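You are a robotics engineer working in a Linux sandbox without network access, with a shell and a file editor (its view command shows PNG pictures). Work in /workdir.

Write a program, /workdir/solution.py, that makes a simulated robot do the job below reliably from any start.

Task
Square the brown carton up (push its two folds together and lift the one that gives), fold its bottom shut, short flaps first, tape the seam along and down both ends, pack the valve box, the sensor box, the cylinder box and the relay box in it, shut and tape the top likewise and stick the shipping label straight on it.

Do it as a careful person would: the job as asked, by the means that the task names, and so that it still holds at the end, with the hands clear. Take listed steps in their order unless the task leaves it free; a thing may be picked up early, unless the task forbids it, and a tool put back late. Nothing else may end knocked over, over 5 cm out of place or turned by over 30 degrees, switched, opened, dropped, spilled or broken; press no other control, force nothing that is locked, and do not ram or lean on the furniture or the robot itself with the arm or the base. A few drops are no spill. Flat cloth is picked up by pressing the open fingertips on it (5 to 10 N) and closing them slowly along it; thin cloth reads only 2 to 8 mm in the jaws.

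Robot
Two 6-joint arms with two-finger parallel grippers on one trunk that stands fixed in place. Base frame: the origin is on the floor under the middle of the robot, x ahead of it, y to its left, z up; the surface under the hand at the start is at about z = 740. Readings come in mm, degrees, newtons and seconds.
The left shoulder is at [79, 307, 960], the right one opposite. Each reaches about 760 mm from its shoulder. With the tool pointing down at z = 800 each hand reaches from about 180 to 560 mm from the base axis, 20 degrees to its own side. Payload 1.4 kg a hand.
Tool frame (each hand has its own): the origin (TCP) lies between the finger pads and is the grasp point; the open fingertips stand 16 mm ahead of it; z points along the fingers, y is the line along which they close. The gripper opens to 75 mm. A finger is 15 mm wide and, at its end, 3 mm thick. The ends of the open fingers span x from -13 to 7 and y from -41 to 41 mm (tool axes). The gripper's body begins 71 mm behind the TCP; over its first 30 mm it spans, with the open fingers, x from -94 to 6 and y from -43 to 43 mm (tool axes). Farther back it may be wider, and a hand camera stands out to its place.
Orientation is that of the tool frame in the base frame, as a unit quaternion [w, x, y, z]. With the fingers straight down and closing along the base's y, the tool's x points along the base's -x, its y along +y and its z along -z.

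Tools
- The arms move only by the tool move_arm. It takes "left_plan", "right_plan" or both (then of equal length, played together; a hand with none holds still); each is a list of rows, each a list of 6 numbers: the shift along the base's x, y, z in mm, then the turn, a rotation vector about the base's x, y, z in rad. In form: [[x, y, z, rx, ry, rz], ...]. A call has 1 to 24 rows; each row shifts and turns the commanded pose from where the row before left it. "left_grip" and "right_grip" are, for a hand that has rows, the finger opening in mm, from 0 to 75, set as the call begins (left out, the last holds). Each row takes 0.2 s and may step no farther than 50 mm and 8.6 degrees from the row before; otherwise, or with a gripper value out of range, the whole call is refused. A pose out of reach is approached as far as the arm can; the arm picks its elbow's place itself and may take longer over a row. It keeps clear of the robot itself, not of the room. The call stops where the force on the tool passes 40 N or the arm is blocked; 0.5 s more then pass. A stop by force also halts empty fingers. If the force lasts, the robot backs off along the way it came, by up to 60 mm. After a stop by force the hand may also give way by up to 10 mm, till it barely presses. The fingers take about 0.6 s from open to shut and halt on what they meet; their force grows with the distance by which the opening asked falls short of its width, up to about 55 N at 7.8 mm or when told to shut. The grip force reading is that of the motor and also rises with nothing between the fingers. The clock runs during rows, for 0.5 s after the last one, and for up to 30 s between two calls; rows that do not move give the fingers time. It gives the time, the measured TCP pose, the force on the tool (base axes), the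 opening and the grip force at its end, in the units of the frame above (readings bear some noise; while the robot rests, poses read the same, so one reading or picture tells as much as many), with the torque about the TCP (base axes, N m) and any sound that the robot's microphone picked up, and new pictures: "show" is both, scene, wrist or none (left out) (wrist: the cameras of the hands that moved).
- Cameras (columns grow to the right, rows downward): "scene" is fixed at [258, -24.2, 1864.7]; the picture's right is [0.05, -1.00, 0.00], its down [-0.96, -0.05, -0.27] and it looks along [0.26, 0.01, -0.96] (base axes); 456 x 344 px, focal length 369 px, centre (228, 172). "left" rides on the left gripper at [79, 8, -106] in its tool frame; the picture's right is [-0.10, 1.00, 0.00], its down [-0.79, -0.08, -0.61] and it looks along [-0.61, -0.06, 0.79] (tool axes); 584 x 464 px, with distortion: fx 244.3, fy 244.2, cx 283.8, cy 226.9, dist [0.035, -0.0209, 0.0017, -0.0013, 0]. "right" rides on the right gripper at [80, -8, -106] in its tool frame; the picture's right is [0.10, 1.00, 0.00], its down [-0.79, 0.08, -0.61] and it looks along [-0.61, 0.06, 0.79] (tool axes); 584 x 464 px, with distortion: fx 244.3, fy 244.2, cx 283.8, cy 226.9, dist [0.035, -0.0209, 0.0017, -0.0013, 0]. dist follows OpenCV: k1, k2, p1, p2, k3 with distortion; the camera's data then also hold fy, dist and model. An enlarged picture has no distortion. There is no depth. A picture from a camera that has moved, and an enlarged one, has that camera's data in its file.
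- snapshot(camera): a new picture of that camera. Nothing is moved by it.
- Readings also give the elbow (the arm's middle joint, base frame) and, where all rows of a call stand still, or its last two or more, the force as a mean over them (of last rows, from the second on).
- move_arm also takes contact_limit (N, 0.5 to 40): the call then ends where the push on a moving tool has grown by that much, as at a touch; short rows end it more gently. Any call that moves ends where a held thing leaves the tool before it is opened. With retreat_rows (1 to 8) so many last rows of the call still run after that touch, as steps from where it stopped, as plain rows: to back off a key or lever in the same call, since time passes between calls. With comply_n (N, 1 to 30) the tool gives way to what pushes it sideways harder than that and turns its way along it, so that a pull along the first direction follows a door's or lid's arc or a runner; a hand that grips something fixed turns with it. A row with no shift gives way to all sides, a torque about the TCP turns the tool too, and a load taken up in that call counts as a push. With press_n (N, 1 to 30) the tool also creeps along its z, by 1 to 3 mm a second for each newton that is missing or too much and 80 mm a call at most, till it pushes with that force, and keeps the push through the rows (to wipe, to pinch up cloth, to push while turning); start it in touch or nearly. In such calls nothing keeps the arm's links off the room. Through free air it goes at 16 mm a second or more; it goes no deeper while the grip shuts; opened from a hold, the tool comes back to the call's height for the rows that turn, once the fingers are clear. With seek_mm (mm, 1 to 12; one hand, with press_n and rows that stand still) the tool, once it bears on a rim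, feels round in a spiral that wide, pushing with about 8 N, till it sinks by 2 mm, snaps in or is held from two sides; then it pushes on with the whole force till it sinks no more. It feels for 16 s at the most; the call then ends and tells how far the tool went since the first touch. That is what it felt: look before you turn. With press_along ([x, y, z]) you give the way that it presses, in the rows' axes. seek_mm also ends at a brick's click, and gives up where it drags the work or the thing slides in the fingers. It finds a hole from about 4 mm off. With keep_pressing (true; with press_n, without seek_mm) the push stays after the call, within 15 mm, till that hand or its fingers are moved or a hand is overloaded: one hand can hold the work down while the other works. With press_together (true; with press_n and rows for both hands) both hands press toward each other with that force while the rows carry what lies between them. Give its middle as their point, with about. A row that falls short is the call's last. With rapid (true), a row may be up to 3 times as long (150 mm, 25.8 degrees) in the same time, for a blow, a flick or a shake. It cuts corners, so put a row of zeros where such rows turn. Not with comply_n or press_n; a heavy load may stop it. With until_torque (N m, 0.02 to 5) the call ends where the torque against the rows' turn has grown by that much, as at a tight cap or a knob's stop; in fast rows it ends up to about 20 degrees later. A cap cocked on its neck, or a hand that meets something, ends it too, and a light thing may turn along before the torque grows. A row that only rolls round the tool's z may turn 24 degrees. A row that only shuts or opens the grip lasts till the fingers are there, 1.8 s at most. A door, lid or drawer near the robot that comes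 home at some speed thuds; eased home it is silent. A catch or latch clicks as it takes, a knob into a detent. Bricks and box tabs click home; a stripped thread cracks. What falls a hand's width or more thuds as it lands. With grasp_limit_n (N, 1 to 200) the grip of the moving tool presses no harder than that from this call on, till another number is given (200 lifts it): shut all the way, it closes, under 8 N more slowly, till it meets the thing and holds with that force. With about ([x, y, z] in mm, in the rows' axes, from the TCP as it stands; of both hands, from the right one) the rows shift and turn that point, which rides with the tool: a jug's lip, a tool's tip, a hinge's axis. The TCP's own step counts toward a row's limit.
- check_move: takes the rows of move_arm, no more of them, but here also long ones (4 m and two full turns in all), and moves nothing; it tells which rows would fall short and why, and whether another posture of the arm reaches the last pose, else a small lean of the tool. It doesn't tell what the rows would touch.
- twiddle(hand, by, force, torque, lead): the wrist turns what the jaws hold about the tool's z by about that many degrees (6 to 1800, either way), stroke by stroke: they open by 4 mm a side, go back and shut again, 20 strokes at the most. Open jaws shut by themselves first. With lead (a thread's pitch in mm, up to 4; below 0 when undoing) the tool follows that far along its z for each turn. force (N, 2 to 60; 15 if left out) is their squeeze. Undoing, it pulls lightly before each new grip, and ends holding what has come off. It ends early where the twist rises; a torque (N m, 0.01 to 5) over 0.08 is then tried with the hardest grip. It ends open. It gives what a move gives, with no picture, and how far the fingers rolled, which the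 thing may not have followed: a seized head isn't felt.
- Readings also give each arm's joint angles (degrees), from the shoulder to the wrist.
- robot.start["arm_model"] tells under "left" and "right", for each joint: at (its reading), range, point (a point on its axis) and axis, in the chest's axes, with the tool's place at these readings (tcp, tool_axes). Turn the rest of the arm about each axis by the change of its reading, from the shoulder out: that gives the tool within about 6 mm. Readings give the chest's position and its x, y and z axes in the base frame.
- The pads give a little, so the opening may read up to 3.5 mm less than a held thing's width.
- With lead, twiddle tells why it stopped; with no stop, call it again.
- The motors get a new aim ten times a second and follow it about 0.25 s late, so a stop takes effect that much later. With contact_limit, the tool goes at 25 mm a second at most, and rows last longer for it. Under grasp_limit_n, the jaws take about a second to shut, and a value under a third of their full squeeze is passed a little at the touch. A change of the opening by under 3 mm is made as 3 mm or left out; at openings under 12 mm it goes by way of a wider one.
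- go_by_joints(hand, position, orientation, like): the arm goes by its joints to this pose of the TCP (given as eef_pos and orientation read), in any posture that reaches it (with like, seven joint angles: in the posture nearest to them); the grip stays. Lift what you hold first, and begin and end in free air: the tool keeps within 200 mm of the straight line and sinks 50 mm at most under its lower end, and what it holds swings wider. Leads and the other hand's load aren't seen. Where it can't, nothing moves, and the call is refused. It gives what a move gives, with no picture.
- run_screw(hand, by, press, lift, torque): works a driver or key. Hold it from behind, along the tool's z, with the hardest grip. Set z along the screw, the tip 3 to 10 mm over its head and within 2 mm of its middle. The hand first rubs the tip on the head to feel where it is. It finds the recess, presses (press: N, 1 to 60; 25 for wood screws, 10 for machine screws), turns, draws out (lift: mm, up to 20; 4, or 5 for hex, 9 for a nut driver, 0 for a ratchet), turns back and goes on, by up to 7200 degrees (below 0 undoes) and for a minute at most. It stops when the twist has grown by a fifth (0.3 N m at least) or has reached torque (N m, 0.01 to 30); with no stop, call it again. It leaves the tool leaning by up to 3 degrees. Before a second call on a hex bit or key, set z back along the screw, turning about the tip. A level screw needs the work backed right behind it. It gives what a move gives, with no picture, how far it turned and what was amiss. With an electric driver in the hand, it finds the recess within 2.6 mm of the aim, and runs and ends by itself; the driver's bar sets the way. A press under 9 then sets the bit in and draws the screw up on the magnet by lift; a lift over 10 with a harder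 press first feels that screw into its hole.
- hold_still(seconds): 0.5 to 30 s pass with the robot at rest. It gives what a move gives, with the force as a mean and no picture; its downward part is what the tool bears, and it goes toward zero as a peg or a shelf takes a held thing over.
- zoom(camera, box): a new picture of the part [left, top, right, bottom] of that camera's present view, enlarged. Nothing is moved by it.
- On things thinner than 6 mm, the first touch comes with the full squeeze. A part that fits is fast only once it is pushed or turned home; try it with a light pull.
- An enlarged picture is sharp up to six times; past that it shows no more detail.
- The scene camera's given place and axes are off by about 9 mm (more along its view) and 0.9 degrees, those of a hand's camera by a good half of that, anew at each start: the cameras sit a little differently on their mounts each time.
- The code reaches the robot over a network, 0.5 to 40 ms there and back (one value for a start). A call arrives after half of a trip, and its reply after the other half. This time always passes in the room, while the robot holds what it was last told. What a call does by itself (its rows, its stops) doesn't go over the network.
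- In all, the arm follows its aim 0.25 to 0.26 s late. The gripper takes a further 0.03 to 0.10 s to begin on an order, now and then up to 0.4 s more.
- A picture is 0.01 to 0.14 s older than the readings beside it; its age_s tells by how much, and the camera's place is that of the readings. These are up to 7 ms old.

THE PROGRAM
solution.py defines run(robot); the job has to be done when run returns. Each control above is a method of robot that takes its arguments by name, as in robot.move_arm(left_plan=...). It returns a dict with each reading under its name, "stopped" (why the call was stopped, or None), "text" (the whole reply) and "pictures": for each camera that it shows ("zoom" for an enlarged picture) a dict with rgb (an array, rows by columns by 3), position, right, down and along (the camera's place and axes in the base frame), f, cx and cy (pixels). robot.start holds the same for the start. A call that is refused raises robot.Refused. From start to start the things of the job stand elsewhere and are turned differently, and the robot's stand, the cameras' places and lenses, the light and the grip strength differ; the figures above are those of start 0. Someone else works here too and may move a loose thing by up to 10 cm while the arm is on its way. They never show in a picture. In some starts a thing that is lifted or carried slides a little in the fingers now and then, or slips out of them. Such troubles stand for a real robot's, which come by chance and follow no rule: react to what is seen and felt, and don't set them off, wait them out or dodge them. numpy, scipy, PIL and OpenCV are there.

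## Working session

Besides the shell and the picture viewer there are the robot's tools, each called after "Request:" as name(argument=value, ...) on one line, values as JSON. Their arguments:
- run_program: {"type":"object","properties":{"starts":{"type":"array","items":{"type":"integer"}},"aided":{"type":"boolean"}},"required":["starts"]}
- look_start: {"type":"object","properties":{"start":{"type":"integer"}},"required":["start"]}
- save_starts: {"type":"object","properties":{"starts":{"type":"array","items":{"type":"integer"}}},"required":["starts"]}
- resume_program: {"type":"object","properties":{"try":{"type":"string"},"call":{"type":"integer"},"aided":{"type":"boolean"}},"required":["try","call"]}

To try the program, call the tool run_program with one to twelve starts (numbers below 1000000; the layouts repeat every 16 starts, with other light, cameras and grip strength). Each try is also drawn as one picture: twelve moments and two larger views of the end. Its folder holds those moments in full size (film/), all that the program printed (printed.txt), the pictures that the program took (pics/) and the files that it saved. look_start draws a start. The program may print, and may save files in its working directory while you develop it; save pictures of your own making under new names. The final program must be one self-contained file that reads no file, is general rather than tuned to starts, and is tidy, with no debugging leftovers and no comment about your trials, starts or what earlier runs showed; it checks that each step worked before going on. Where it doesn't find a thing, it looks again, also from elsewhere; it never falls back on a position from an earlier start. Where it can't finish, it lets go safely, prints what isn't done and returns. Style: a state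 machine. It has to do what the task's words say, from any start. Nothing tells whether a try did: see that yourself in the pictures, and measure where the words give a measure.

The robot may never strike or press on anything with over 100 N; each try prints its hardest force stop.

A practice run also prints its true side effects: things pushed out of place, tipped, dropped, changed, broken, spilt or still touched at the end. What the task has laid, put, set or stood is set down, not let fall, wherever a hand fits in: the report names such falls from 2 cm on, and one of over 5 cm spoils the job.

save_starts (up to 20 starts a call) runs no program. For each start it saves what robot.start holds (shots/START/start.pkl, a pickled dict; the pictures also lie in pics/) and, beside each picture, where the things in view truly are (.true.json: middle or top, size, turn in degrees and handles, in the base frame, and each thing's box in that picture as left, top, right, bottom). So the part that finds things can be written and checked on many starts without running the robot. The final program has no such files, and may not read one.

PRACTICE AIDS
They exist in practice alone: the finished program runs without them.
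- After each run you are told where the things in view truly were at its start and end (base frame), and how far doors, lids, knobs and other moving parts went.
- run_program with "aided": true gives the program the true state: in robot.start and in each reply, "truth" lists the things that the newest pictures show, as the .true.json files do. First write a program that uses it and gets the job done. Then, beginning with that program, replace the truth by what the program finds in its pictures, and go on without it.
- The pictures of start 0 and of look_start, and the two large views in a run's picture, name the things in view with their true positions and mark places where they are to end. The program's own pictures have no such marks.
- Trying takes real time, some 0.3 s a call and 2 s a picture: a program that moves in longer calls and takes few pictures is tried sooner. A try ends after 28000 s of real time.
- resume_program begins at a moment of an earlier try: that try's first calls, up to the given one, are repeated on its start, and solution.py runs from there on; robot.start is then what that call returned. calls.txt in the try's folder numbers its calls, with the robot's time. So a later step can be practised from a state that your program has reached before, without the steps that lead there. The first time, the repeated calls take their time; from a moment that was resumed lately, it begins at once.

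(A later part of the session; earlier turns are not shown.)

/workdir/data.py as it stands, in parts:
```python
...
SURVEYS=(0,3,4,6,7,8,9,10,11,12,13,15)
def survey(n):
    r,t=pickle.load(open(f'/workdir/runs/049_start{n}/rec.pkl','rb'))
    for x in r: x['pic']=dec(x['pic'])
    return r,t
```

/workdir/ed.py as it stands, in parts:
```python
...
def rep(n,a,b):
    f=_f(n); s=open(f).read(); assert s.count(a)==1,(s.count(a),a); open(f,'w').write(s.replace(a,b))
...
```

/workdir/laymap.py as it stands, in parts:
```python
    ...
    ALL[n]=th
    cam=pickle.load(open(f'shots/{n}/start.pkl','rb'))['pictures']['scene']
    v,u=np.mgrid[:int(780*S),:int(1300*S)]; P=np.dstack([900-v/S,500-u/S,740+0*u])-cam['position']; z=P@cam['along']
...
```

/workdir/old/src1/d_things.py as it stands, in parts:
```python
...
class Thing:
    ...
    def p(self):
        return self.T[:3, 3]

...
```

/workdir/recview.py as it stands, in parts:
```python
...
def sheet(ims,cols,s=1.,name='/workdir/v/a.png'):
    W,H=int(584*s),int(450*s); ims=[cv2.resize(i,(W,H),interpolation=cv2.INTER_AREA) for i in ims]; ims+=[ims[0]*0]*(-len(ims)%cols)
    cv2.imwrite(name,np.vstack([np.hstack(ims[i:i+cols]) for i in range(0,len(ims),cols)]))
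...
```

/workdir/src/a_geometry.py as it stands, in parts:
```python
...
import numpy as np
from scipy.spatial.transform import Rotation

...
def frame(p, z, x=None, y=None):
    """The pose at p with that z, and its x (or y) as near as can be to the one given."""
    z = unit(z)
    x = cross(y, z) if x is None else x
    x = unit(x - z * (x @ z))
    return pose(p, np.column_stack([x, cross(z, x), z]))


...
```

```bash
cd /workdir && cat harness.py truth.py data.py facts.py recview.py ed.py solution.py
```

```text
"""dev harness: logging, recording, resuming"""
import sys,os,pickle,time,glob,traceback,io; sys.path[:0]=['/workdir/src','/workdir']
import g_job as J
from g_job import *
from truth import *
import facts
_log=None
def log(*a,**k):
    global _log
    _log=_log or open('log.txt','a',buffering=1); print(*a,file=_log)
STD=('taken','time','left_','right_','chest','left joints allow','right joints allow','stops so far')
class Spy:
    def __init__(s,robot):
        s.r=robot; s.start=robot.start; s.Refused=robot.Refused; s.n=0; s.truth={}; s.ever={}; s.job=None; s.npic=0; s.rec=open('rec.pkl','wb'); s.take(robot.start)
    def take(s,r):
        if r.get('truth'): s.truth={t['name']:t for t in r['truth']}; s.ever.update(s.truth); s.since={**getattr(s,'since',{}),**s.truth}
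    def __getattr__(s,name):
        if name.startswith('__') or name=='since': raise AttributeError(name)
        f=getattr(s.r,name)
        def g(**k):
            r=f(**k); s.n+=1
            if name not in ('zoom','snapshot'): s.since={}
            s.take(r)
            ex=[l for l in r['text'].split('\n') if not l.startswith(STD) and 'times; it has' not in l and l.strip()]
            if ex: log(f'   [{s.n}] !{name}:',' | '.join(ex))
            for c,p in (r.get('pictures') or {}).items():
                s.npic+=1; s.dump('pic',dict(call=name,args=k,key=c,pic={**p,'rgb':cv2.imencode('.png',p['rgb'])[1].tobytes()}))
            return r
        return g
    def dump(s,kind,d): pickle.dump((kind,s.n,d),s.rec); s.rec.flush()
class LogArms(Arms):
    def play(s,paths,*a,**k):
        try: Arms.play(s,paths,*a,**k)
        finally:
            f=sys._getframe(1)
            while f.f_code.co_name in('move','drive','travel','go','roll'): f=f.f_back
            w=s.robot.job.world; c=true_carton(s.robot.truth,w.carton) if s.robot.truth else None; t=say(c); same=t==getattr(s,'_t','?'); s._t=t
            x=''
            if w.gun.hand and c and 'red tape gun' in s.robot.truth and 'right' in paths:
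                g=w.gun.at(s.now('right')@w.gun.grasp); L=inv(c.lid()); x=f' roller goal{apply(inv(w.carton.lid())@s.aim("right")@w.gun.grasp,ROLLER).round()} true{apply(L@true_thing(s.robot.truth,g).T,ROLLER).round()}'
            log(f'   [{s.robot.n}] {f.f_code.co_name} t{s.reply["time"]:.0f}',*[f"{h[0].upper()} lag{s.lag(h).round()} F{s.exerted(h,s.goal[h].at).round()} g{s.opening(h)}" for h in paths],x,'' if same else '| '+t)
def zoom_at(robot,cam,P,size,camera='scene'):
    d=P-cam['position']; z=d@cam['along']; u,v=cam['cx']+cam['f']*(d@cam['right'])/z,cam['cy']+cam['f']*(d@cam['down'])/z; H,W=cam['rgb'].shape[:2]
    w=min(W,size*cam['f']/z); h=w*H/W; u=np.clip(u,w/2,W-w/2); v=np.clip(v,h/2,H-h/2)
    return robot.zoom(camera=camera,box=[int(round(x)) for x in (u-w/2,v-h/2,u+w/2,v+h/2)])['pictures']['zoom']
class TruthEyes:
    def __init__(s,robot,arms,world):
        s.robot,s.arms,s.world=robot,arms,world; s.cam=robot.start['pictures']['scene']
        L=pickle.load(open('/workdir/layouts.pkl','rb')); n=min(range(16),key=lambda n:sum(norm(vec(*L[n][b]['centre'])-robot.ever[b]['centre']) for b in BOXES if b in robot.ever)); facts.fixtures(world,n)
    def find_table(s): pass
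    def taped(s): return True
    def look(s,things,hands=(),reach=0):
        for t in s.world.things:
            if t.hand: t.T=s.arms.now(t.hand)@t.grasp
        if len(things)>3: s.robot.snapshot(camera='scene')
        else: zoom_at(s.robot,s.cam,things[0].p,620 if things[0].name=='carton' else 450)
        for h in hands: s.robot.snapshot(camera=h)
        for t in things:
            u=true_thing(s.robot.since,t) or (true_thing(s.robot.ever,t) if t.T is None else None)
            if u is None: continue
            t.T,t.angles=u.T,u.angles
            if t.hand: t.grasp=inv(s.arms.now(t.hand))@t.T
        w=s.world
        if w.feeder.T is None: w.feeder.T=w.label.T@pose(vec(31,0,-37.6))
        return []
class P(pickle.Pickler):
    def persistent_id(s,o): return 'robot' if isinstance(o,Spy) else None
def freeze(o): b=io.BytesIO(); P(b).dump(o); return b.getvalue()
def thaw(b,robot):
    u=pickle.Unpickler(io.BytesIO(b)); u.persistent_load=lambda i:robot; return u.load()
def records(f):
    with open(f,'rb') as h:
        while True:
            try: yield pickle.load(h)
            except Exception: return
def watch(E):
    look=E.look
    def logged(s,things,hands=(),*a,**k):
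        R=s.robot; things=list(things); t0=time.process_time(); R.dump('look',dict(job=freeze(R.job),things=[t.name for t in things],hands=list(hands),a=a,k=k,state=R.job.state.__name__))
        out=look(s,things,hands,*a,**k); R.dump('seen',dict(truth=R.since))
        log(f'   [{R.n}] look',''.join(h[0] for h in hands),f'cpu{time.process_time()-t0:.1f}',*[f'{t.name} {say(t)}'+(' MISSING' if t in out else '')+(f' err {wrong(t,true_thing(R.since,t))}' if R.since and E is not TruthEyes and t.T is not None else '')+';' for t in things])
        return out
    E.look=logged
class Stop(Exception): pass
def play(robot,truth_eyes=False,resume=None,until=None,mishaps=99,then=None,first=None):
    """resume=(try, call); until=(state name, end)"""
    R=Spy(robot); E=TruthEyes if truth_eyes else J.Eyes; watch(E); t0=time.time()
    def said(*a): log('!!',*a); print(*a)
    J.print=said
    def wrap_state(name,f):
        def g(s):
            R.dump('state',dict(job=freeze(s),state=name)); log(f'== [{R.n}] {name} t{s.arms.reply["time"]:.0f} wall{time.time()-t0:.0f} pics{R.npic}')
            if until in((name,s.end),name) or sum(s.mishaps.values())-m0>=mishaps: raise Stop
            return f(s)
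        g.__name__=name; return g
    import inspect,re
    for name in set(re.findall(r'self\.(\w+)(?: if .* else self\.\w+)?$',''.join(l for l in inspect.getsourcelines(Job)[0] if ' return ' in l),re.M))|{'survey','turn_over'}:
        if callable(getattr(Job,name,None)): setattr(Job,name,wrap_state(name,getattr(Job,name)))
    if resume:
        d=[d for kind,n,d in records(glob.glob(f'/workdir/runs/{resume[0]}*/rec.pkl')[0]) if kind=='state' and n==resume[1]][0]
        job=thaw(d['job'],R); R.n=resume[1]
    else:
        arms,world=LogArms(R),World(); job=Job(arms,world,E(R,arms,world))
    R.job=job; m0=sum(job.mishaps.values())
    try:
        if first: first(job)
        job.run()
    except Stop:
        if then: then(job)
    except Exception: log(traceback.format_exc()); print('CRASH')
    log(f'== [{R.n}] end t{job.arms.reply["time"]:.0f} wall{time.time()-t0:.0f} pics{R.npic}')
"""things from the practice truth"""
import sys; sys.path.insert(0,'/workdir/src')
from e_strokes import *
np.set_printoptions(precision=1,suppress=True,linewidth=220)
def true_carton(truth,prior):
    c=prior.at(prior.T); pts=[]; shear=None
    for n,t in truth.items():
        if not n.startswith('brown carton'): continue
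        w=n.split()[2:]
        if w==['inside']: pts.append((None,t['top'])); continue
        wall,end=('front',0) if not w else (w[0],{'wall':0,'top':1,'bottom':-1}[w[1]])
        pts.append((f'{wall} flap {end}' if end else f'{wall} wall',t['centre']))
        if end: c.set_flaps([wall],end,t['now'])
        elif wall!='front': shear=rad(180-t['now'] if wall=='back' else t['now'])
    if len(pts)<3: return None
    def fit(a):
        c.angles[0]=a; P={p.name:p.pose[:3,3] for p in c.parts()}
        M=np.array([P[k] if k else P['front wall']+vec(0,76.7,-45) for k,_ in pts]); W=np.array([p for _,p in pts])
        R=Rotation.align_vectors(W-W.mean(0),M-M.mean(0))[0].as_matrix(); T=pose(W.mean(0)-R@M.mean(0),R)
        return np.sqrt(((apply(T,M)-W)**2).sum(1).mean())+.01*abs(a-prior.angles[0]),a,T
    _,c.angles[0],c.T=fit(shear) if shear is not None else min(map(fit,rad(np.arange(2,179,2))),key=lambda r:r[0])
    return c
def true_thing(truth,thing):
    """a twin of the thing at its true pose, or None"""
    if thing.name=='carton': return true_carton(truth,thing)
    t=truth.get({'tape gun':'red tape gun','label':'shipping label','feeder':'label feeder'}.get(thing.name,thing.name))
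    if not t: return None
    c=vec(*t['centre']); yaw=rad(t['yaw']+(90 if thing.name in('label','feeder') else 0))
    if thing.name=='tape gun' and (thing.hand or t['tilt']>5):
        if not t.get('handles'): return thing.at(pose(c,thing.T[:3,:3]))
        u=unit(vec(*t['handles'][0])-c); z=unit(thing.T[:3,2]-u*(u@thing.T[:3,2]))
        return thing.at(frame(c,z,x=rot(-z*np.arctan2(-17,-94))@u))
    if thing.name in BOXES and thing.T is not None: yaw=thing.yaw+wrap(yaw-thing.yaw,np.pi)
    return thing.at(pose(c,rz(wrap(yaw-thing.yaw))@thing.T[:3,:3] if thing.hand else rz(yaw)))
def say(t):
    if t is None or t.T is None: return '?'
    R=t.T[:3,:3]; s=f'({t.p[0]:.0f},{t.p[1]:.0f},{t.p[2]:.0f}) y{deg(t.yaw):.0f}'
    if t.name=='carton': s+=f' roll{deg(np.arctan2(R[2,1],R[2,2])):.0f} sq{t.squareness:.0f} '+' '.join(f"{w[0]}{'t' if e>0 else 'b'}{t.flap(w,e):.0f}" for e in (-1,1) for w in HINGE if abs(t.flap(w,e))>2)
    return s
def wrong(t,u):
    """how far t is off u"""
    if u is None or t.T is None: return '?'
    return f'{t.p-u.p} {deg(turn_between(u.T,t.T))}'
import pickle,cv2,glob,numpy as np
from recview import records,sheet
def dec(p): return {**p,'rgb':cv2.imdecode(np.frombuffer(p['rgb'],np.uint8),1)}
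SURVEYS=(0,3,4,6,7,8,9,10,11,12,13,15)
def survey(n):
    r,t=pickle.load(open(f'/workdir/runs/049_start{n}/rec.pkl','rb'))
    for x in r: x['pic']=dec(x['pic'])
    return r,t
from c_things import *
EDGES=[(340,265),(335,310),(330,320),(180,385),(335,210),(245,405),(240,220),(375,200),(345,330),(235,335),(360,260),(190,375),(300,290),(345,385),(290,305),(275,365)]
FOOT=[830,820,810,600,675,720,720,800,815,695,800,600,715,825,765,655]
FOOTY=[-330,-320,-310,-290,-300,-220,-400,-400,-300,-370,-400,-200,-50,-230,-300,-210]
GUN={0:(569,-696),4:(569,-696),1:(569,-596),2:(569,-596),8:(569,-596),3:(419,-496),5:(469,-496),6:(469,-696),7:(619,-696),9:(469,-596),10:(569,-646),11:(419,-546),12:(519,-646),13:(569,-546),14:(519,-596),15:(519,-596)}
def fixtures(w,n):
    w.near,w.left=EDGES[n]; w.board=pose(vec(FOOT[n],FOOTY[n],TABLE)); w.gun.T=pose(vec(*GUN[n],769),rz(rad(10)))
"""recview.py try first last [cols scale]: montage of the recorded pictures"""
import sys,glob,pickle,cv2,numpy as np
def records(f):
    with open(glob.glob(f'/workdir/runs/{f}*/rec.pkl')[0],'rb') as h:
        while True:
            try: yield pickle.load(h)
            except Exception: return
def sheet(ims,cols,s=1.,name='/workdir/v/a.png'):
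    W,H=int(584*s),int(450*s); ims=[cv2.resize(i,(W,H),interpolation=cv2.INTER_AREA) for i in ims]; ims+=[ims[0]*0]*(-len(ims)%cols)
    cv2.imwrite(name,np.vstack([np.hstack(ims[i:i+cols]) for i in range(0,len(ims),cols)]))
if __name__=='__main__':
    a=sys.argv; ims=[]
    for k,n,d in records(a[1]):
        if k=='pic' and int(a[2])<=n<=int(a[3]):
            im=cv2.imdecode(np.frombuffer(d['pic']['rgb'],np.uint8),1)[...,::-1].copy(); cv2.putText(im,f'{n} {d["args"].get("camera","")}',(5,25),0,.9,(0,255,255),2); ims.append(im)
    sheet(ims,int(a[4]) if len(a)>4 else 4,float(a[5]) if len(a)>5 else .7)
"""helpers for editing the sources"""
import re,glob
def _f(n): return glob.glob(f'/workdir/src/{n}_*.py')[0] if len(n)==1 else n
def rep(n,a,b):
    f=_f(n); s=open(f).read(); assert s.count(a)==1,(s.count(a),a); open(f,'w').write(s.replace(a,b))
def fun(n,new,name=None,after=None):
    """replace (or add after another) a function / method / class"""
    f=_f(n); s=open(f).read(); new=new.strip('\n')
    name=name or re.search(r'(?:def|class) (\w+)',new).group(1); key=after or name
    ind=re.match(' *',new).group(0) if new else ' *'
    ms=list(re.finditer(rf'^({ind})(?:def|class) {key}\b.*\n',s,re.M)); assert len(ms)==1,(key,len(ms)); m=ms[0]; ind=m.group(1)
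    e=m.end()+re.match(rf'(?:\n*{ind} +\S.*\n)*',s[m.end():]).end(); gap='\n' if ind else '\n\n'
    s=s[:e]+gap+new+'\n'+s[e:] if after else (s[:m.start()]+new+'\n'+s[e:] if new else s[:m.start()-len(gap)]+s[e:])
    open(f,'w').write(s)
import sys; sys.path.insert(0,'/workdir')
from harness import play
def run(robot): play(robot,truth_eyes=True,mishaps=4)
```

```bash
cd /workdir && export OMP_NUM_THREADS=1 && python3 -c "
from data import *
r,t=survey(3)
for x in r: print({k:(v if k!='pic' else {a:(b if a!='rgb' else b.shape) for a,b in v.items()}) for k,v in x.items() if k not in ('truth','reply')}.keys(), x.get('tag'), x.get('cam'), x['pic']['rgb'].shape)
print({a:(b if a!='rgb' else b.shape) for a,b in r[1]['pic'].items()})
print({a:(b if a!='rgb' else b.shape) for a,b in r[6]['pic'].items()})
print(type(t), list(t)[:30] if isinstance(t,dict) else t[:2])
sheet([x['pic']['rgb'][...,::-1] for x in r],4,.8)
"; ls runs | tail -30
```

```text
dict_keys(['tag', 'camera', 'pic']) start None (344, 456, 3)
dict_keys(['tag', 'camera', 'pic']) start None (464, 584, 3)
dict_keys(['tag', 'camera', 'pic']) start None (464, 584, 3)
dict_keys(['tag', 'camera', 'pic']) park None (344, 456, 3)
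dict_keys(['tag', 'camera', 'pic']) park None (464, 584, 3)
dict_keys(['tag', 'camera', 'pic']) park None (464, 584, 3)
dict_keys(['tag', 'camera', 'pic']) park None (344, 456, 3)
dict_keys(['tag', 'camera', 'pic']) park None (344, 456, 3)
dict_keys(['tag', 'camera', 'pic']) near None (464, 584, 3)
dict_keys(['tag', 'camera', 'pic']) near None (464, 584, 3)
dict_keys(['tag', 'camera', 'pic']) folds None (464, 584, 3)
dict_keys(['tag', 'camera', 'pic']) folds None (464, 584, 3)
{'position': array([ 240. , -106.2, 1060.6]), 'right': array([-0.101 ,  0.9946,  0.0218]), 'down': array([0.7809, 0.0658, 0.6211]), 'along': array([ 0.6164,  0.0798, -0.7833]), 'f': 244.3, 'cx': 283.8, 'cy': 226.9, 'fy': 244.2, 'dist': array([ 0.035 , -0.0209,  0.0017, -0.0013,  0.    ]), 'model': 'radial', 'age_s': 0.02, 'rgb': (464, 584, 3)}
{'position': array([ 189.6,  -19.2, 1831.5]), 'right': array([-0.1121, -0.9937,  0.    ]), 'down': array([-0.9828,  0.1109, -0.1478]), 'along': array([ 0.1469, -0.0166, -0.989 ]), 'f': 831.4, 'cx': 125.7, 'cy': 153.9, 'age_s': 0.098, 'rgb': (344, 456, 3)}
<class 'dict'> ['brown carton', 'valve box', 'brown carton inside', 'sensor box', 'cylinder box', 'relay box', 'shipping label', 'brown carton left wall', 'brown carton left top flap', 'brown carton left bottom flap', 'brown carton front top flap', 'brown carton front bottom flap', 'brown carton back wall', 'brown carton back top flap', 'brown carton back bottom flap', 'label feeder', 'red tape gun', 'brown carton right bottom flap']
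039_start5
040_start5
041_start5
042_start5
043_start5
044_start5
045_start1
045_start10
045_start5
045_start8
046_start5
047_start5
048_start5
049_start0
049_start10
049_start11
049_start12
049_start13
049_start15
049_start3
049_start4
049_start6
049_start7
049_start8
049_start9
050_start5
051_start5
052_start5
053_start1
053_start9
```

View /workdir/v/a.png

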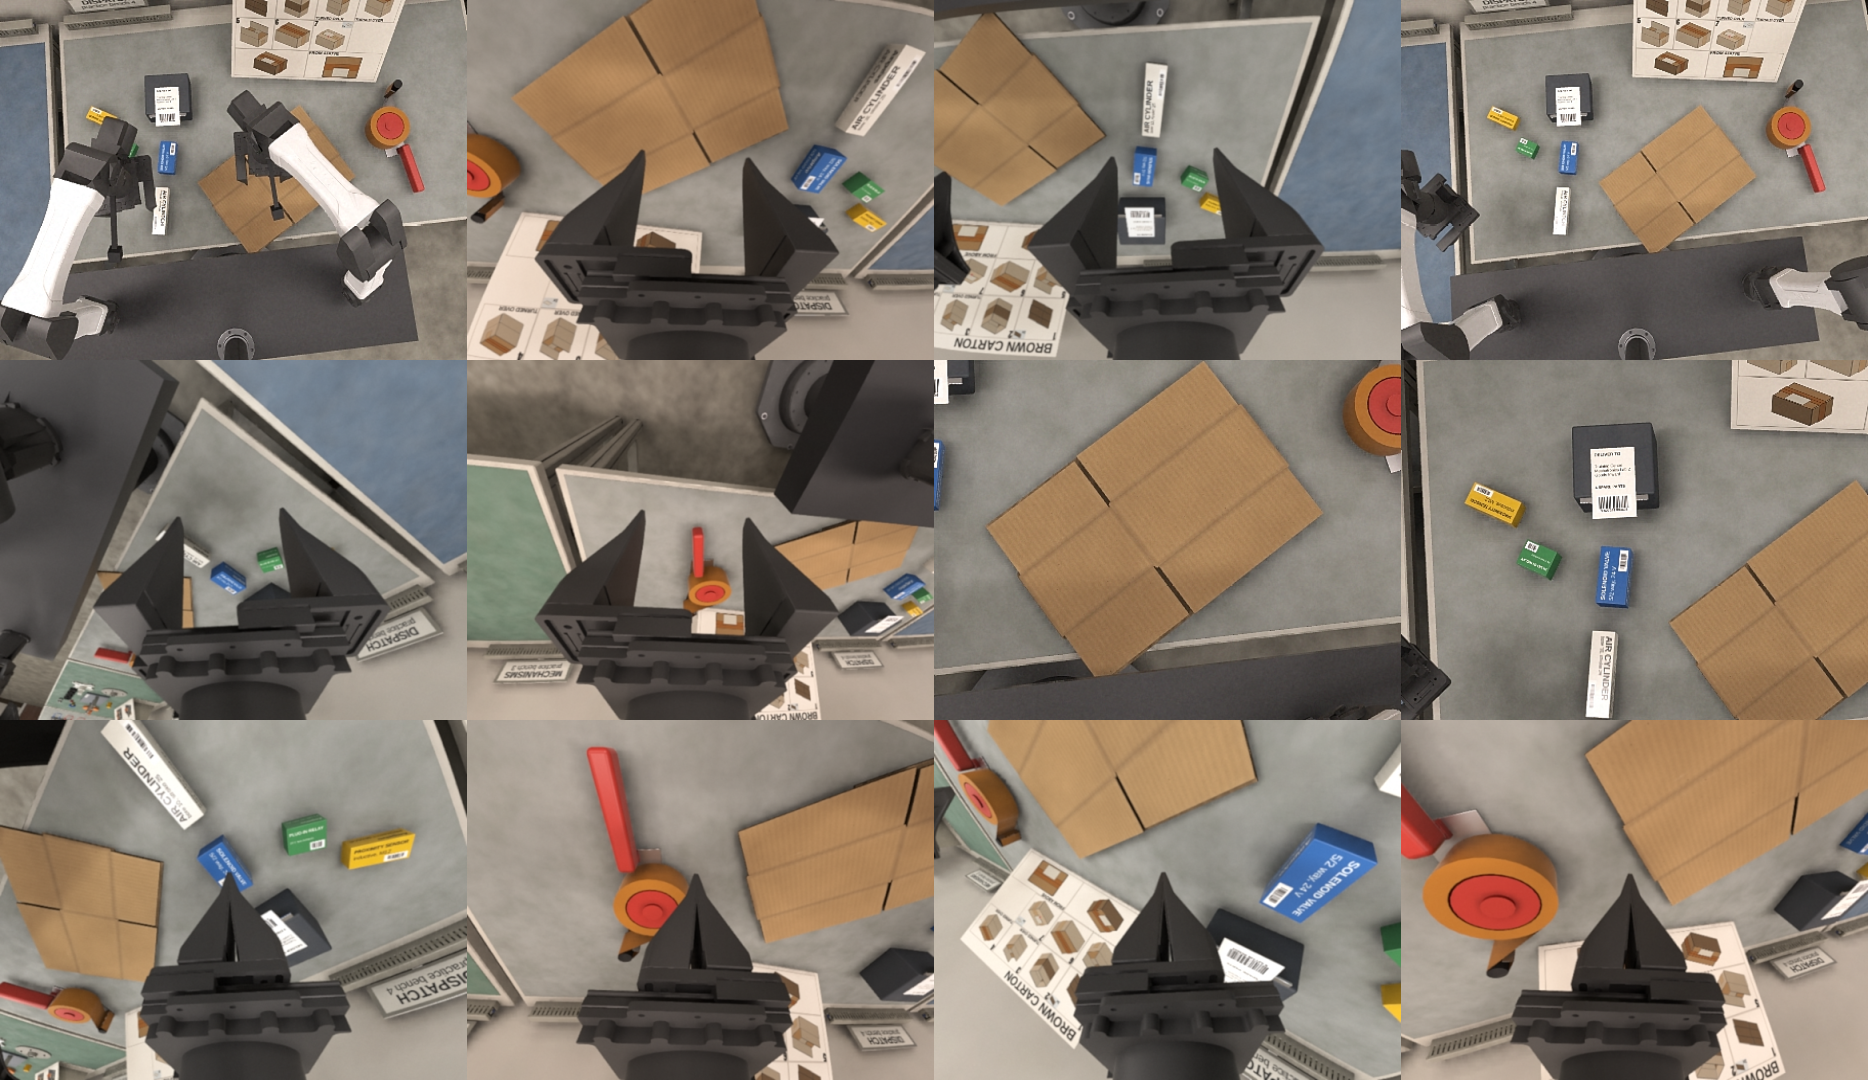

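```bash
cd /workdir && for r in 046_start5 047_start5 048_start5 050_start5 051_start5 052_start5; do echo $r $(ls runs/$r) '|' $(ls runs/$r/pics | grep png | tr '\n' ' ' | cut -c1-900); done; cat mont.py
```

```text
046_start5 aims.pkl calls.txt film film.png log.txt pics printed.txt solution.py | 192_scene.png 203_zoom.png 218_left.png 219_zoom.png
047_start5 aims.pkl calls.txt film film.png log.txt pics printed.txt solution.py | 219_scene.png 221_right.png 222_zoom.png 224_right.png 225_zoom.png 231_zoom.png
048_start5 aims.pkl calls.txt film film.png log.txt pics printed.txt solution.py | 192_scene.png 199_zoom.png 204_zoom.png 214_zoom.png 231_left.png 232_zoom.png 245_zoom.png
050_start5 aims.pkl calls.txt film film.png log.txt pics printed.txt solution.py | 233_zoom.png 234_scene.png 236_scene.png 239_left.png 241_right.png 243_right.png 244_zoom.png 246_right.png 247_zoom.png 249_right.png 250_zoom.png
051_start5 aims.pkl calls.txt film film.png log.txt pics printed.txt solution.py | 253_zoom.png 254_scene.png
052_start5 aims.pkl calls.txt film film.png log.txt pics printed.txt solution.py | 254_zoom.png 255_scene.png 258_left.png 261_right.png 262_zoom.png 263_left.png 265_right.png 266_zoom.png 268_right.png 269_zoom.png 271_right.png 272_zoom.png 274_right.png 275_zoom.png 278_right.png 279_zoom.png 281_right.png 282_zoom.png 284_left.png 287_zoom.png 288_left.png
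import sys
from PIL import Image, ImageDraw
import os
def mont(out, files, cols=2, scale=1.0):
    ims=[Image.open(f).convert('RGB') for f in files]
    if scale!=1: ims=[i.resize((int(i.width*scale),int(i.height*scale)),Image.LANCZOS) for i in ims]
    W=max(i.width for i in ims);H=max(i.height for i in ims)
    rows=(len(ims)+cols-1)//cols
    m=Image.new('RGB',(W*cols,H*rows))
    for k,i in enumerate(ims):
        m.paste(i,((k%cols)*W,(k//cols)*H))
        ImageDraw.Draw(m).text(((k%cols)*W+2,(k//cols)*H+2),os.path.basename(files[k])[:-4],fill=(255,255,0))
    m.save(out)
if __name__=='__main__':
    mont(sys.argv[1],sys.argv[4:],int(sys.argv[2]),float(sys.argv[3]))
```

```bash
cd /workdir && python3 mont.py v/a.png 3 1 runs/047_start5/pics/{221_right,222_zoom,224_right,225_zoom}.png runs/046_start5/pics/218_left.png runs/048_start5/pics/{231_left,232_zoom,245_zoom,214_zoom}.png
```

```text
(no output)
```

View /workdir/v/a.png

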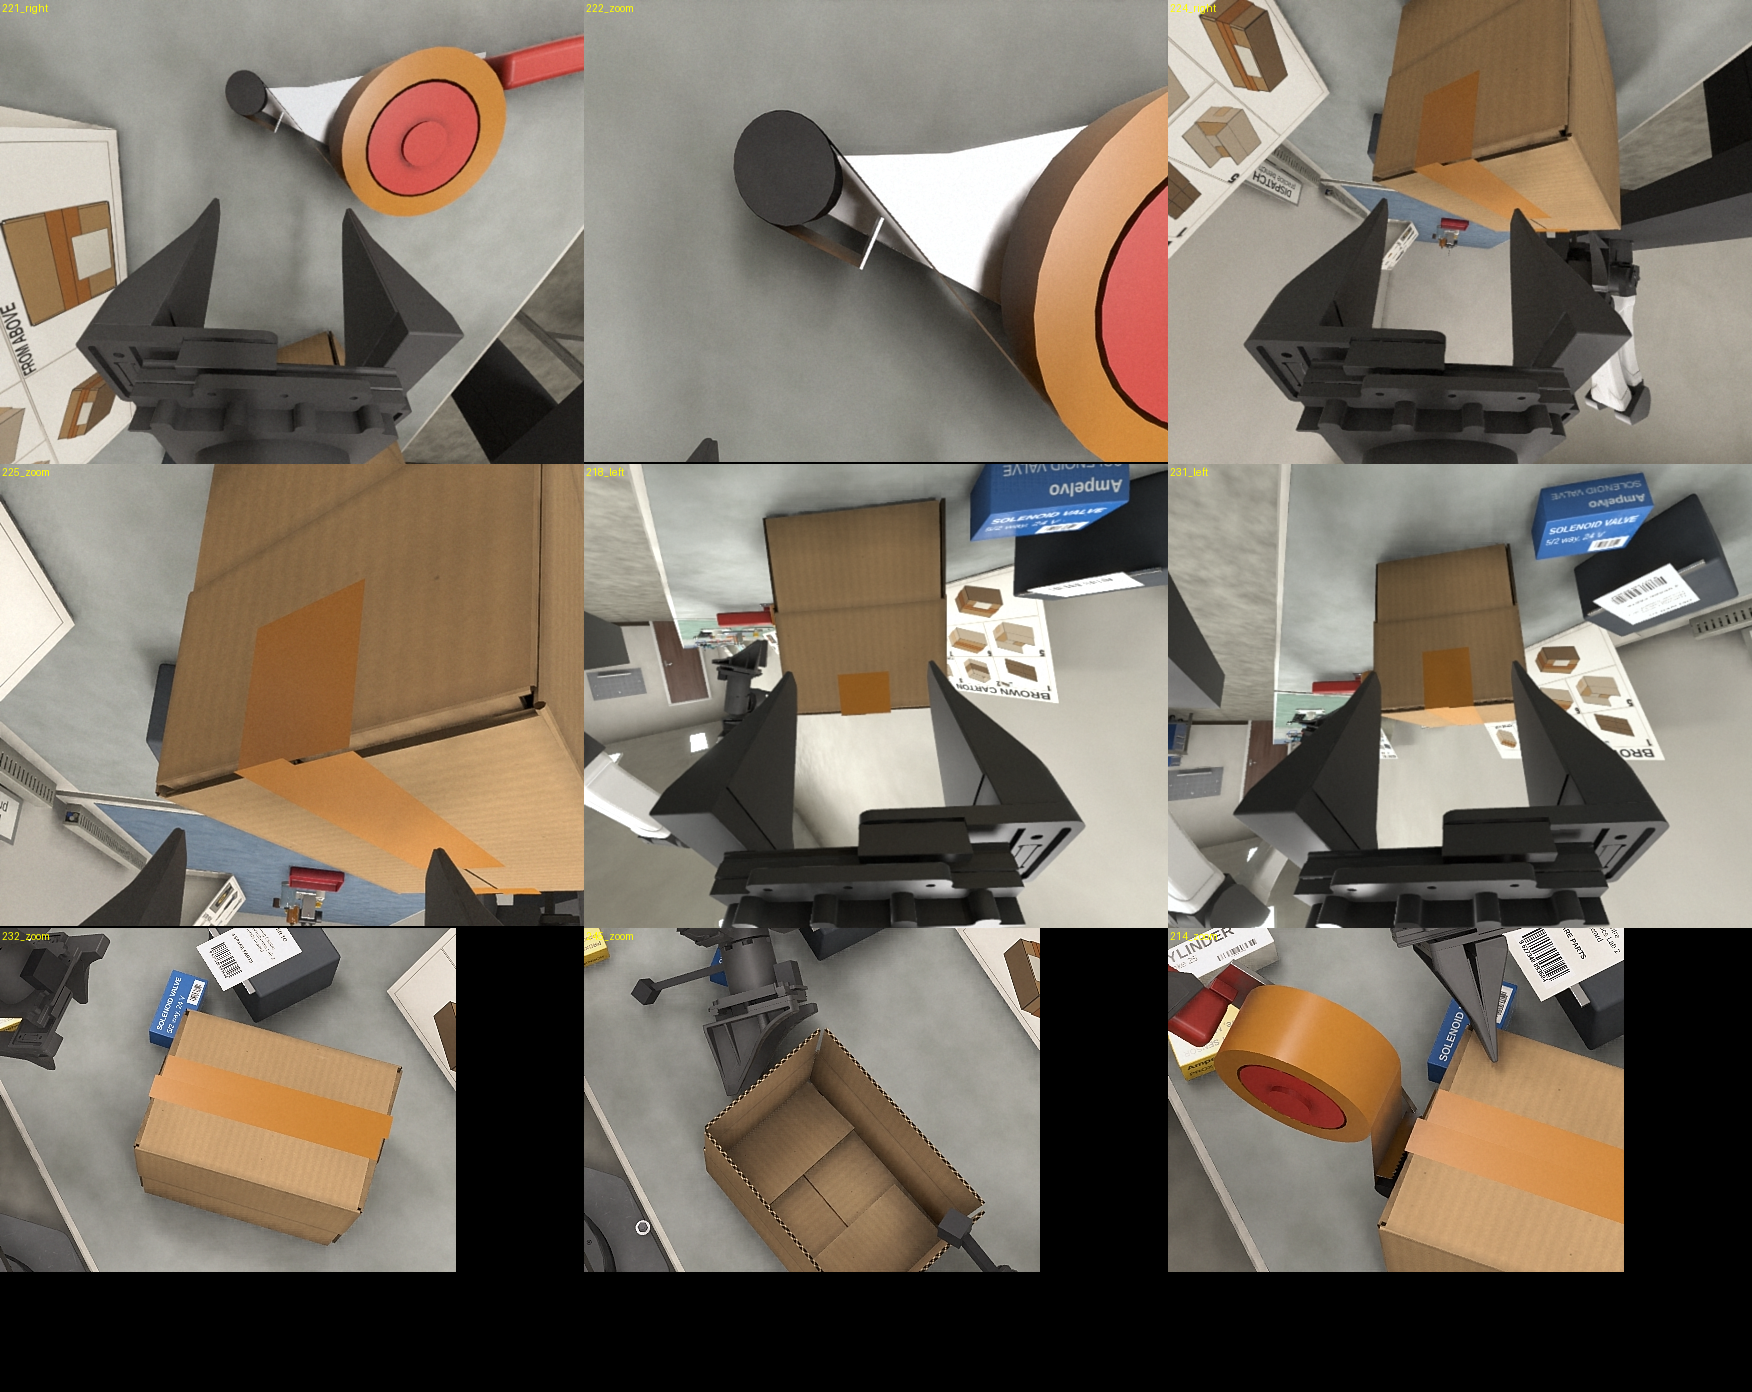

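```bash
cd /workdir && export OMP_NUM_THREADS=1 && git mv 2>/dev/null; cat > src/f_eyes.py <<'EOF'
from e_strokes import *
# ---------------------------------------------------------------- pictures

# Ranges of log(red / green) and of log(blue / green); brown takes in the tape's orange.
HUES = {"brown": (0.11, 0.7, -1.6, -0.15), "orange": (0.3, 0.75, -2.5, -0.5), "yellow": (0.0, 0.34, -3, -0.7),
        "red": (0.62, 3, -0.4, 0.3), "green": (-3, -0.3, -1.2, -0.12), "blue": (-3, -0.25, 0.28, 3)}


def lightness_and_hue(rgb):
    logs = np.log(cv2.GaussianBlur(rgb.astype(np.float32), (0, 0), 0.6) + 6)
    return logs[..., 1], logs[..., ::2] - logs[..., 1:2]


def colour_cast(rgb):
    """The hue that the table's grey has in this camera."""
    light, hue = lightness_and_hue(rgb)
    greys, cast = hue[light > 4.3], np.zeros(2)
    for radius in (0.2, 0.12, 0.08):
        cast = np.median(greys[norm(greys - cast, axis=1) < radius], axis=0)
    return cast


def filled(mask):
    """The mask with each patch made convex, which takes out what is printed on it."""
    whole = np.zeros(mask.shape, np.uint8)
    for outline in cv2.findContours(mask.astype(np.uint8), cv2.RETR_EXTERNAL, cv2.CHAIN_APPROX_SIMPLE)[0]:
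        cv2.fillConvexPoly(whole, cv2.convexHull(outline), 1)
    return whole
EOF
cat > t.py <<'EOF'
import sys; sys.path.insert(0,'src')
from f_eyes import *
from data import *
ims=[]
for n in range(16):
    s=pickle.load(open(f'shots/{n}/start.pkl','rb'))
    print(n,[ (c,colour_cast(p['rgb']).round(2).tolist()) for c,p in s['pictures'].items()])
for n in SURVEYS:
    r,t=survey(n)
    print(n,[(x['camera'][0],colour_cast(x['pic']['rgb']).round(2).tolist()) for x in r[3:]].__repr__().replace('000000','')[:0],' '.join(f"{x['camera'][0]}({colour_cast(x['pic']['rgb'])[0]:.2f},{colour_cast(x['pic']['rgb'])[1]:.2f})" for x in r))
EOF
python3 t.py | tail -12
```

```text
0  s(-0.02,-0.04) r(0.01,-0.06) l(0.01,-0.06) s(-0.02,-0.04) l(0.00,-0.04) r(0.01,-0.09) z(-0.05,-0.03) z(-0.05,-0.04)
3  s(0.04,-0.06) r(0.06,-0.08) l(0.04,-0.06) s(0.04,-0.06) l(0.04,-0.06) r(0.09,-0.09) z(0.03,-0.06) z(0.03,-0.06) l(0.01,-0.06) r(0.06,-0.07) l(0.02,-0.06) r(0.06,-0.08)
4  s(0.00,-0.05) r(0.05,-0.10) l(-0.08,0.06) s(0.00,-0.05) l(-0.08,0.06) r(0.05,-0.12) z(-0.02,-0.05) z(-0.02,-0.05)
6  s(0.00,-0.09) r(0.01,-0.06) l(0.04,-0.09) s(0.00,-0.09) l(0.03,-0.08) r(0.02,-0.07) z(-0.02,-0.09) z(-0.02,-0.09) l(0.02,-0.09) r(-0.01,-0.05) l(0.01,-0.09) r(-0.01,-0.06)
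7  s(-0.05,0.01) r(-0.06,-0.01) l(0.01,-0.03) s(-0.05,0.01) l(0.00,-0.02) r(-0.06,-0.02) z(-0.08,0.02) z(-0.08,0.02)
8  s(-0.02,-0.03) r(-0.01,-0.06) l(-0.05,0.02) s(-0.02,-0.04) l(-0.05,0.03) r(-0.00,-0.08) z(-0.05,-0.02) z(-0.06,-0.02)
9  s(0.00,-0.06) r(-0.02,-0.09) l(-0.03,-0.08) s(-0.00,-0.06) l(-0.16,0.08) r(0.00,-0.11) z(-0.03,-0.05) z(-0.03,-0.05) l(-0.04,-0.08) r(-0.03,-0.08) l(-0.04,-0.08) r(-0.03,-0.08)
10  s(0.02,-0.06) r(0.02,-0.08) l(0.07,-0.10) s(0.01,-0.06) l(0.06,-0.08) r(0.03,-0.11) z(-0.01,-0.06) z(-0.01,-0.06)
11  s(-0.03,-0.07) r(-0.01,-0.08) l(-0.16,-0.01) s(-0.04,-0.07) l(-0.14,-0.00) r(0.02,-0.09) z(-0.05,-0.07) z(-0.05,-0.07) l(-0.16,-0.00) r(-0.01,-0.07) l(-0.14,-0.01) r(-0.01,-0.07)
12  s(0.09,-0.10) r(0.04,-0.08) l(0.04,-0.08) s(0.09,-0.10) l(-0.11,0.09) r(0.06,-0.10)
13  s(0.06,-0.09) r(0.04,-0.08) l(0.04,-0.07) s(0.06,-0.09) l(0.03,-0.07) r(0.04,-0.10) z(0.03,-0.08) z(0.03,-0.08)
15  s(0.01,-0.06) r(0.00,-0.04) l(0.05,-0.07) s(0.01,-0.06) l(0.07,-0.06) r(0.02,-0.07) z(-0.01,-0.06) z(-0.01,-0.06)
```

```bash
cd /workdir && export OMP_NUM_THREADS=1 && cat > src/f_eyes.py <<'EOF'
from e_strokes import *
# ---------------------------------------------------------------- pictures

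# Ranges of log(red / green) and of log(blue / green); brown takes in the tape's orange.
HUES = {"brown": ((0.11, -1.6), (0.7, -0.15)), "orange": ((0.3, -2.5), (0.75, -0.5)), "yellow": ((0, -4), (0.34, -0.7)),
        "red": ((0.62, -0.4), (4, 0.3)), "green": ((-4, -1.2), (-0.3, -0.12)), "blue": ((-4, 0.28), (-0.25, 4))}
BARE_TABLE = np.array([[x, y, TABLE] for x in range(380, 600, 12) for y in range(-700, 190, 12)])


def lightness_and_hue(rgb):
    logs = np.log(cv2.GaussianBlur(rgb.astype(np.float32), (0, 0), 0.6) + 6)
    return logs[..., 1], logs[..., ::2] - logs[..., 1:2]


def filled(mask):
    """The mask with each patch made convex, which takes out what is printed on it."""
    whole = np.zeros_like(mask)
    for outline in cv2.findContours(cv2.medianBlur(mask, 3), cv2.RETR_EXTERNAL, cv2.CHAIN_APPROX_SIMPLE)[0]:
        cv2.fillConvexPoly(whole, cv2.convexHull(outline), 1)
    return whole


def sample(image, pixels, order=1, outside=0):
    return ndimage.map_coordinates(image, [pixels[..., 1], pixels[..., 0]], order=order, cval=outside)


class View:
    """A picture freed of distortion, with a map for each colour."""

    def __init__(self, camera, picture, greys):
        self.camera = camera
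        self.f = vec(picture["f"], picture.get("fy", picture["f"]))
        self.centre = vec(picture["cx"], picture["cy"]) - 0.5
        self.T = frame(picture["position"], picture["along"], x=vec(*picture["right"]))
        self.rgb = picture["rgb"]
        if "dist" in picture:
            self.rgb = cv2.undistort(self.rgb, np.vstack([np.column_stack([np.diag(self.f), self.centre]), UP]), vec(*picture["dist"]))
        light, hue = lightness_and_hue(self.rgb)
        greys[camera] = self.table_grey(light, hue, greys.get(camera, vec(4.9, 0, -0.05)))
        self.light, hue = light - np.float32(greys[camera][0]), hue - greys[camera][1:]
        self.maps = {"dark": np.float32(self.light < -0.5)}
        for colour, (low, high) in HUES.items():
            mask = np.uint8(((hue > low) & (hue < high)).all(2))
            self.maps[colour] = np.float32(filled(mask) if colour in ("yellow", "green", "blue") else mask)
        print_size = np.ones((9 if camera in SIDE else 2 * round(self.f[0] / 330) + 1,) * 2)
        whiteness = np.clip(self.light / 0.28, -0.2, 1.5) * (norm(hue, axis=2) < 0.16)
        self.maps["white"] = cv2.morphologyEx(whiteness, cv2.MORPH_CLOSE, print_size)

    def table_grey(self, light, hue, before):
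        """The lightness and hue of the bare table in this picture, or as before if too little of it shows."""
        pixels = self.project(BARE_TABLE)[0]
        greys = np.column_stack([sample(channel, pixels, 0) for channel in (light, hue[..., 0], hue[..., 1])])
        greys = greys[(greys[:, 0] > before[0] - 0.4) & (norm(greys[:, 1:] - before[1:], axis=1) < 0.2)]
        return np.median(greys, axis=0) if len(greys) > 60 else before

    def project(self, points):
        """Their pixels and depths."""
        local = (points - self.T[:3, 3]) @ self.T[:3, :3]
        return local[..., :2] / np.maximum(local[..., 2:], 1) * self.f + self.centre, local[..., 2]
EOF
python3 - <<'EOF'
from ed import *
rep('a','from scipy.spatial.transform import Rotation','from scipy import ndimage\nfrom scipy.spatial import ConvexHull\nfrom scipy.spatial.transform import Rotation')
EOF
cat > viz.py <<'EOF'
import sys; sys.path.insert(0,'/workdir/src')
import numpy as np,cv2
COL=dict(brown=(150,100,50),orange=(255,130,0),yellow=(255,255,0),red=(255,0,0),green=(0,220,0),blue=(0,80,255))
def classes(v):
    im=np.repeat((100+100*v.maps['white'])[...,None],3,2); im[v.maps['dark']>0]=20
    for c,k in COL.items(): im[v.maps[c]>0]=k
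    return im.clip(0,255).astype(np.uint8)
EOF
cat > t.py <<'EOF'
import sys; sys.path.insert(0,'src')
from f_eyes import *
from data import *
from viz import *
ims=[]
for n in SURVEYS:
    r,t=survey(n); g={}
    vs=[View('scene' if x['camera']=='zoom' else x['camera'],x['pic'],g) for x in r[:4]]
    print(n,{k:v.round(2) for k,v in g.items()})
    ims+=[classes(vs[3])[...,::-1],classes(vs[2])[...,::-1]]
sheet(ims,6,.56)
EOF
python3 t.py | tail -12
```

```text
0 {'scene': array([ 4.89, -0.05, -0.03], dtype=float32), 'right': array([ 4.93, -0.02, -0.05], dtype=float32), 'left': array([ 5.1 , -0.02, -0.05], dtype=float32)}
3 {'scene': array([ 5.06,  0.03, -0.06], dtype=float32), 'right': array([ 4.98,  0.05, -0.07], dtype=float32), 'left': array([ 5.01,  0.01, -0.05], dtype=float32)}
4 {'scene': array([ 5.12, -0.02, -0.04], dtype=float32), 'right': array([ 4.9 ,  0.02, -0.09], dtype=float32), 'left': array([ 4.86,  0.03, -0.1 ], dtype=float32)}
6 {'scene': array([ 5.17, -0.02, -0.08], dtype=float32), 'right': array([ 5.16, -0.02, -0.05], dtype=float32), 'left': array([ 5.11,  0.  , -0.08], dtype=float32)}
7 {'scene': array([ 4.89, -0.09,  0.02], dtype=float32), 'right': array([ 4.98, -0.1 ,  0.01], dtype=float32), 'left': array([ 4.99, -0.03, -0.01], dtype=float32)}
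8 {'scene': array([ 4.9 , -0.05, -0.02], dtype=float32), 'right': array([ 4.97, -0.04, -0.05], dtype=float32), 'left': array([ 4.9 , -0.08,  0.04], dtype=float32)}
9 {'scene': array([ 4.88, -0.03, -0.05], dtype=float32), 'right': array([ 4.9 , -0.03, -0.09], dtype=float32), 'left': array([ 4.87, -0.04, -0.08], dtype=float32)}
10 {'scene': array([ 5.13, -0.01, -0.05], dtype=float32), 'right': array([ 5.12, -0.01, -0.07], dtype=float32), 'left': array([ 5.06,  0.03, -0.09], dtype=float32)}
11 {'scene': array([ 4.82, -0.05, -0.07], dtype=float32), 'right': array([ 4.84, -0.01, -0.07], dtype=float32), 'left': array([ 4.69, -0.17,  0.  ], dtype=float32)}
12 {'scene': array([ 5.05,  0.05, -0.08], dtype=float32), 'right': array([ 4.98,  0.02, -0.07], dtype=float32), 'left': array([ 4.92,  0.01, -0.07], dtype=float32)}
13 {'scene': array([ 5.07,  0.03, -0.07], dtype=float32), 'right': array([ 5.07,  0.01, -0.06], dtype=float32), 'left': array([ 4.89, -0.  , -0.05], dtype=float32)}
15 {'scene': array([ 5.15, -0.01, -0.06], dtype=float32), 'right': array([ 5.06, -0.01, -0.04], dtype=float32), 'left': array([ 5.2 ,  0.04, -0.07], dtype=float32)}
```

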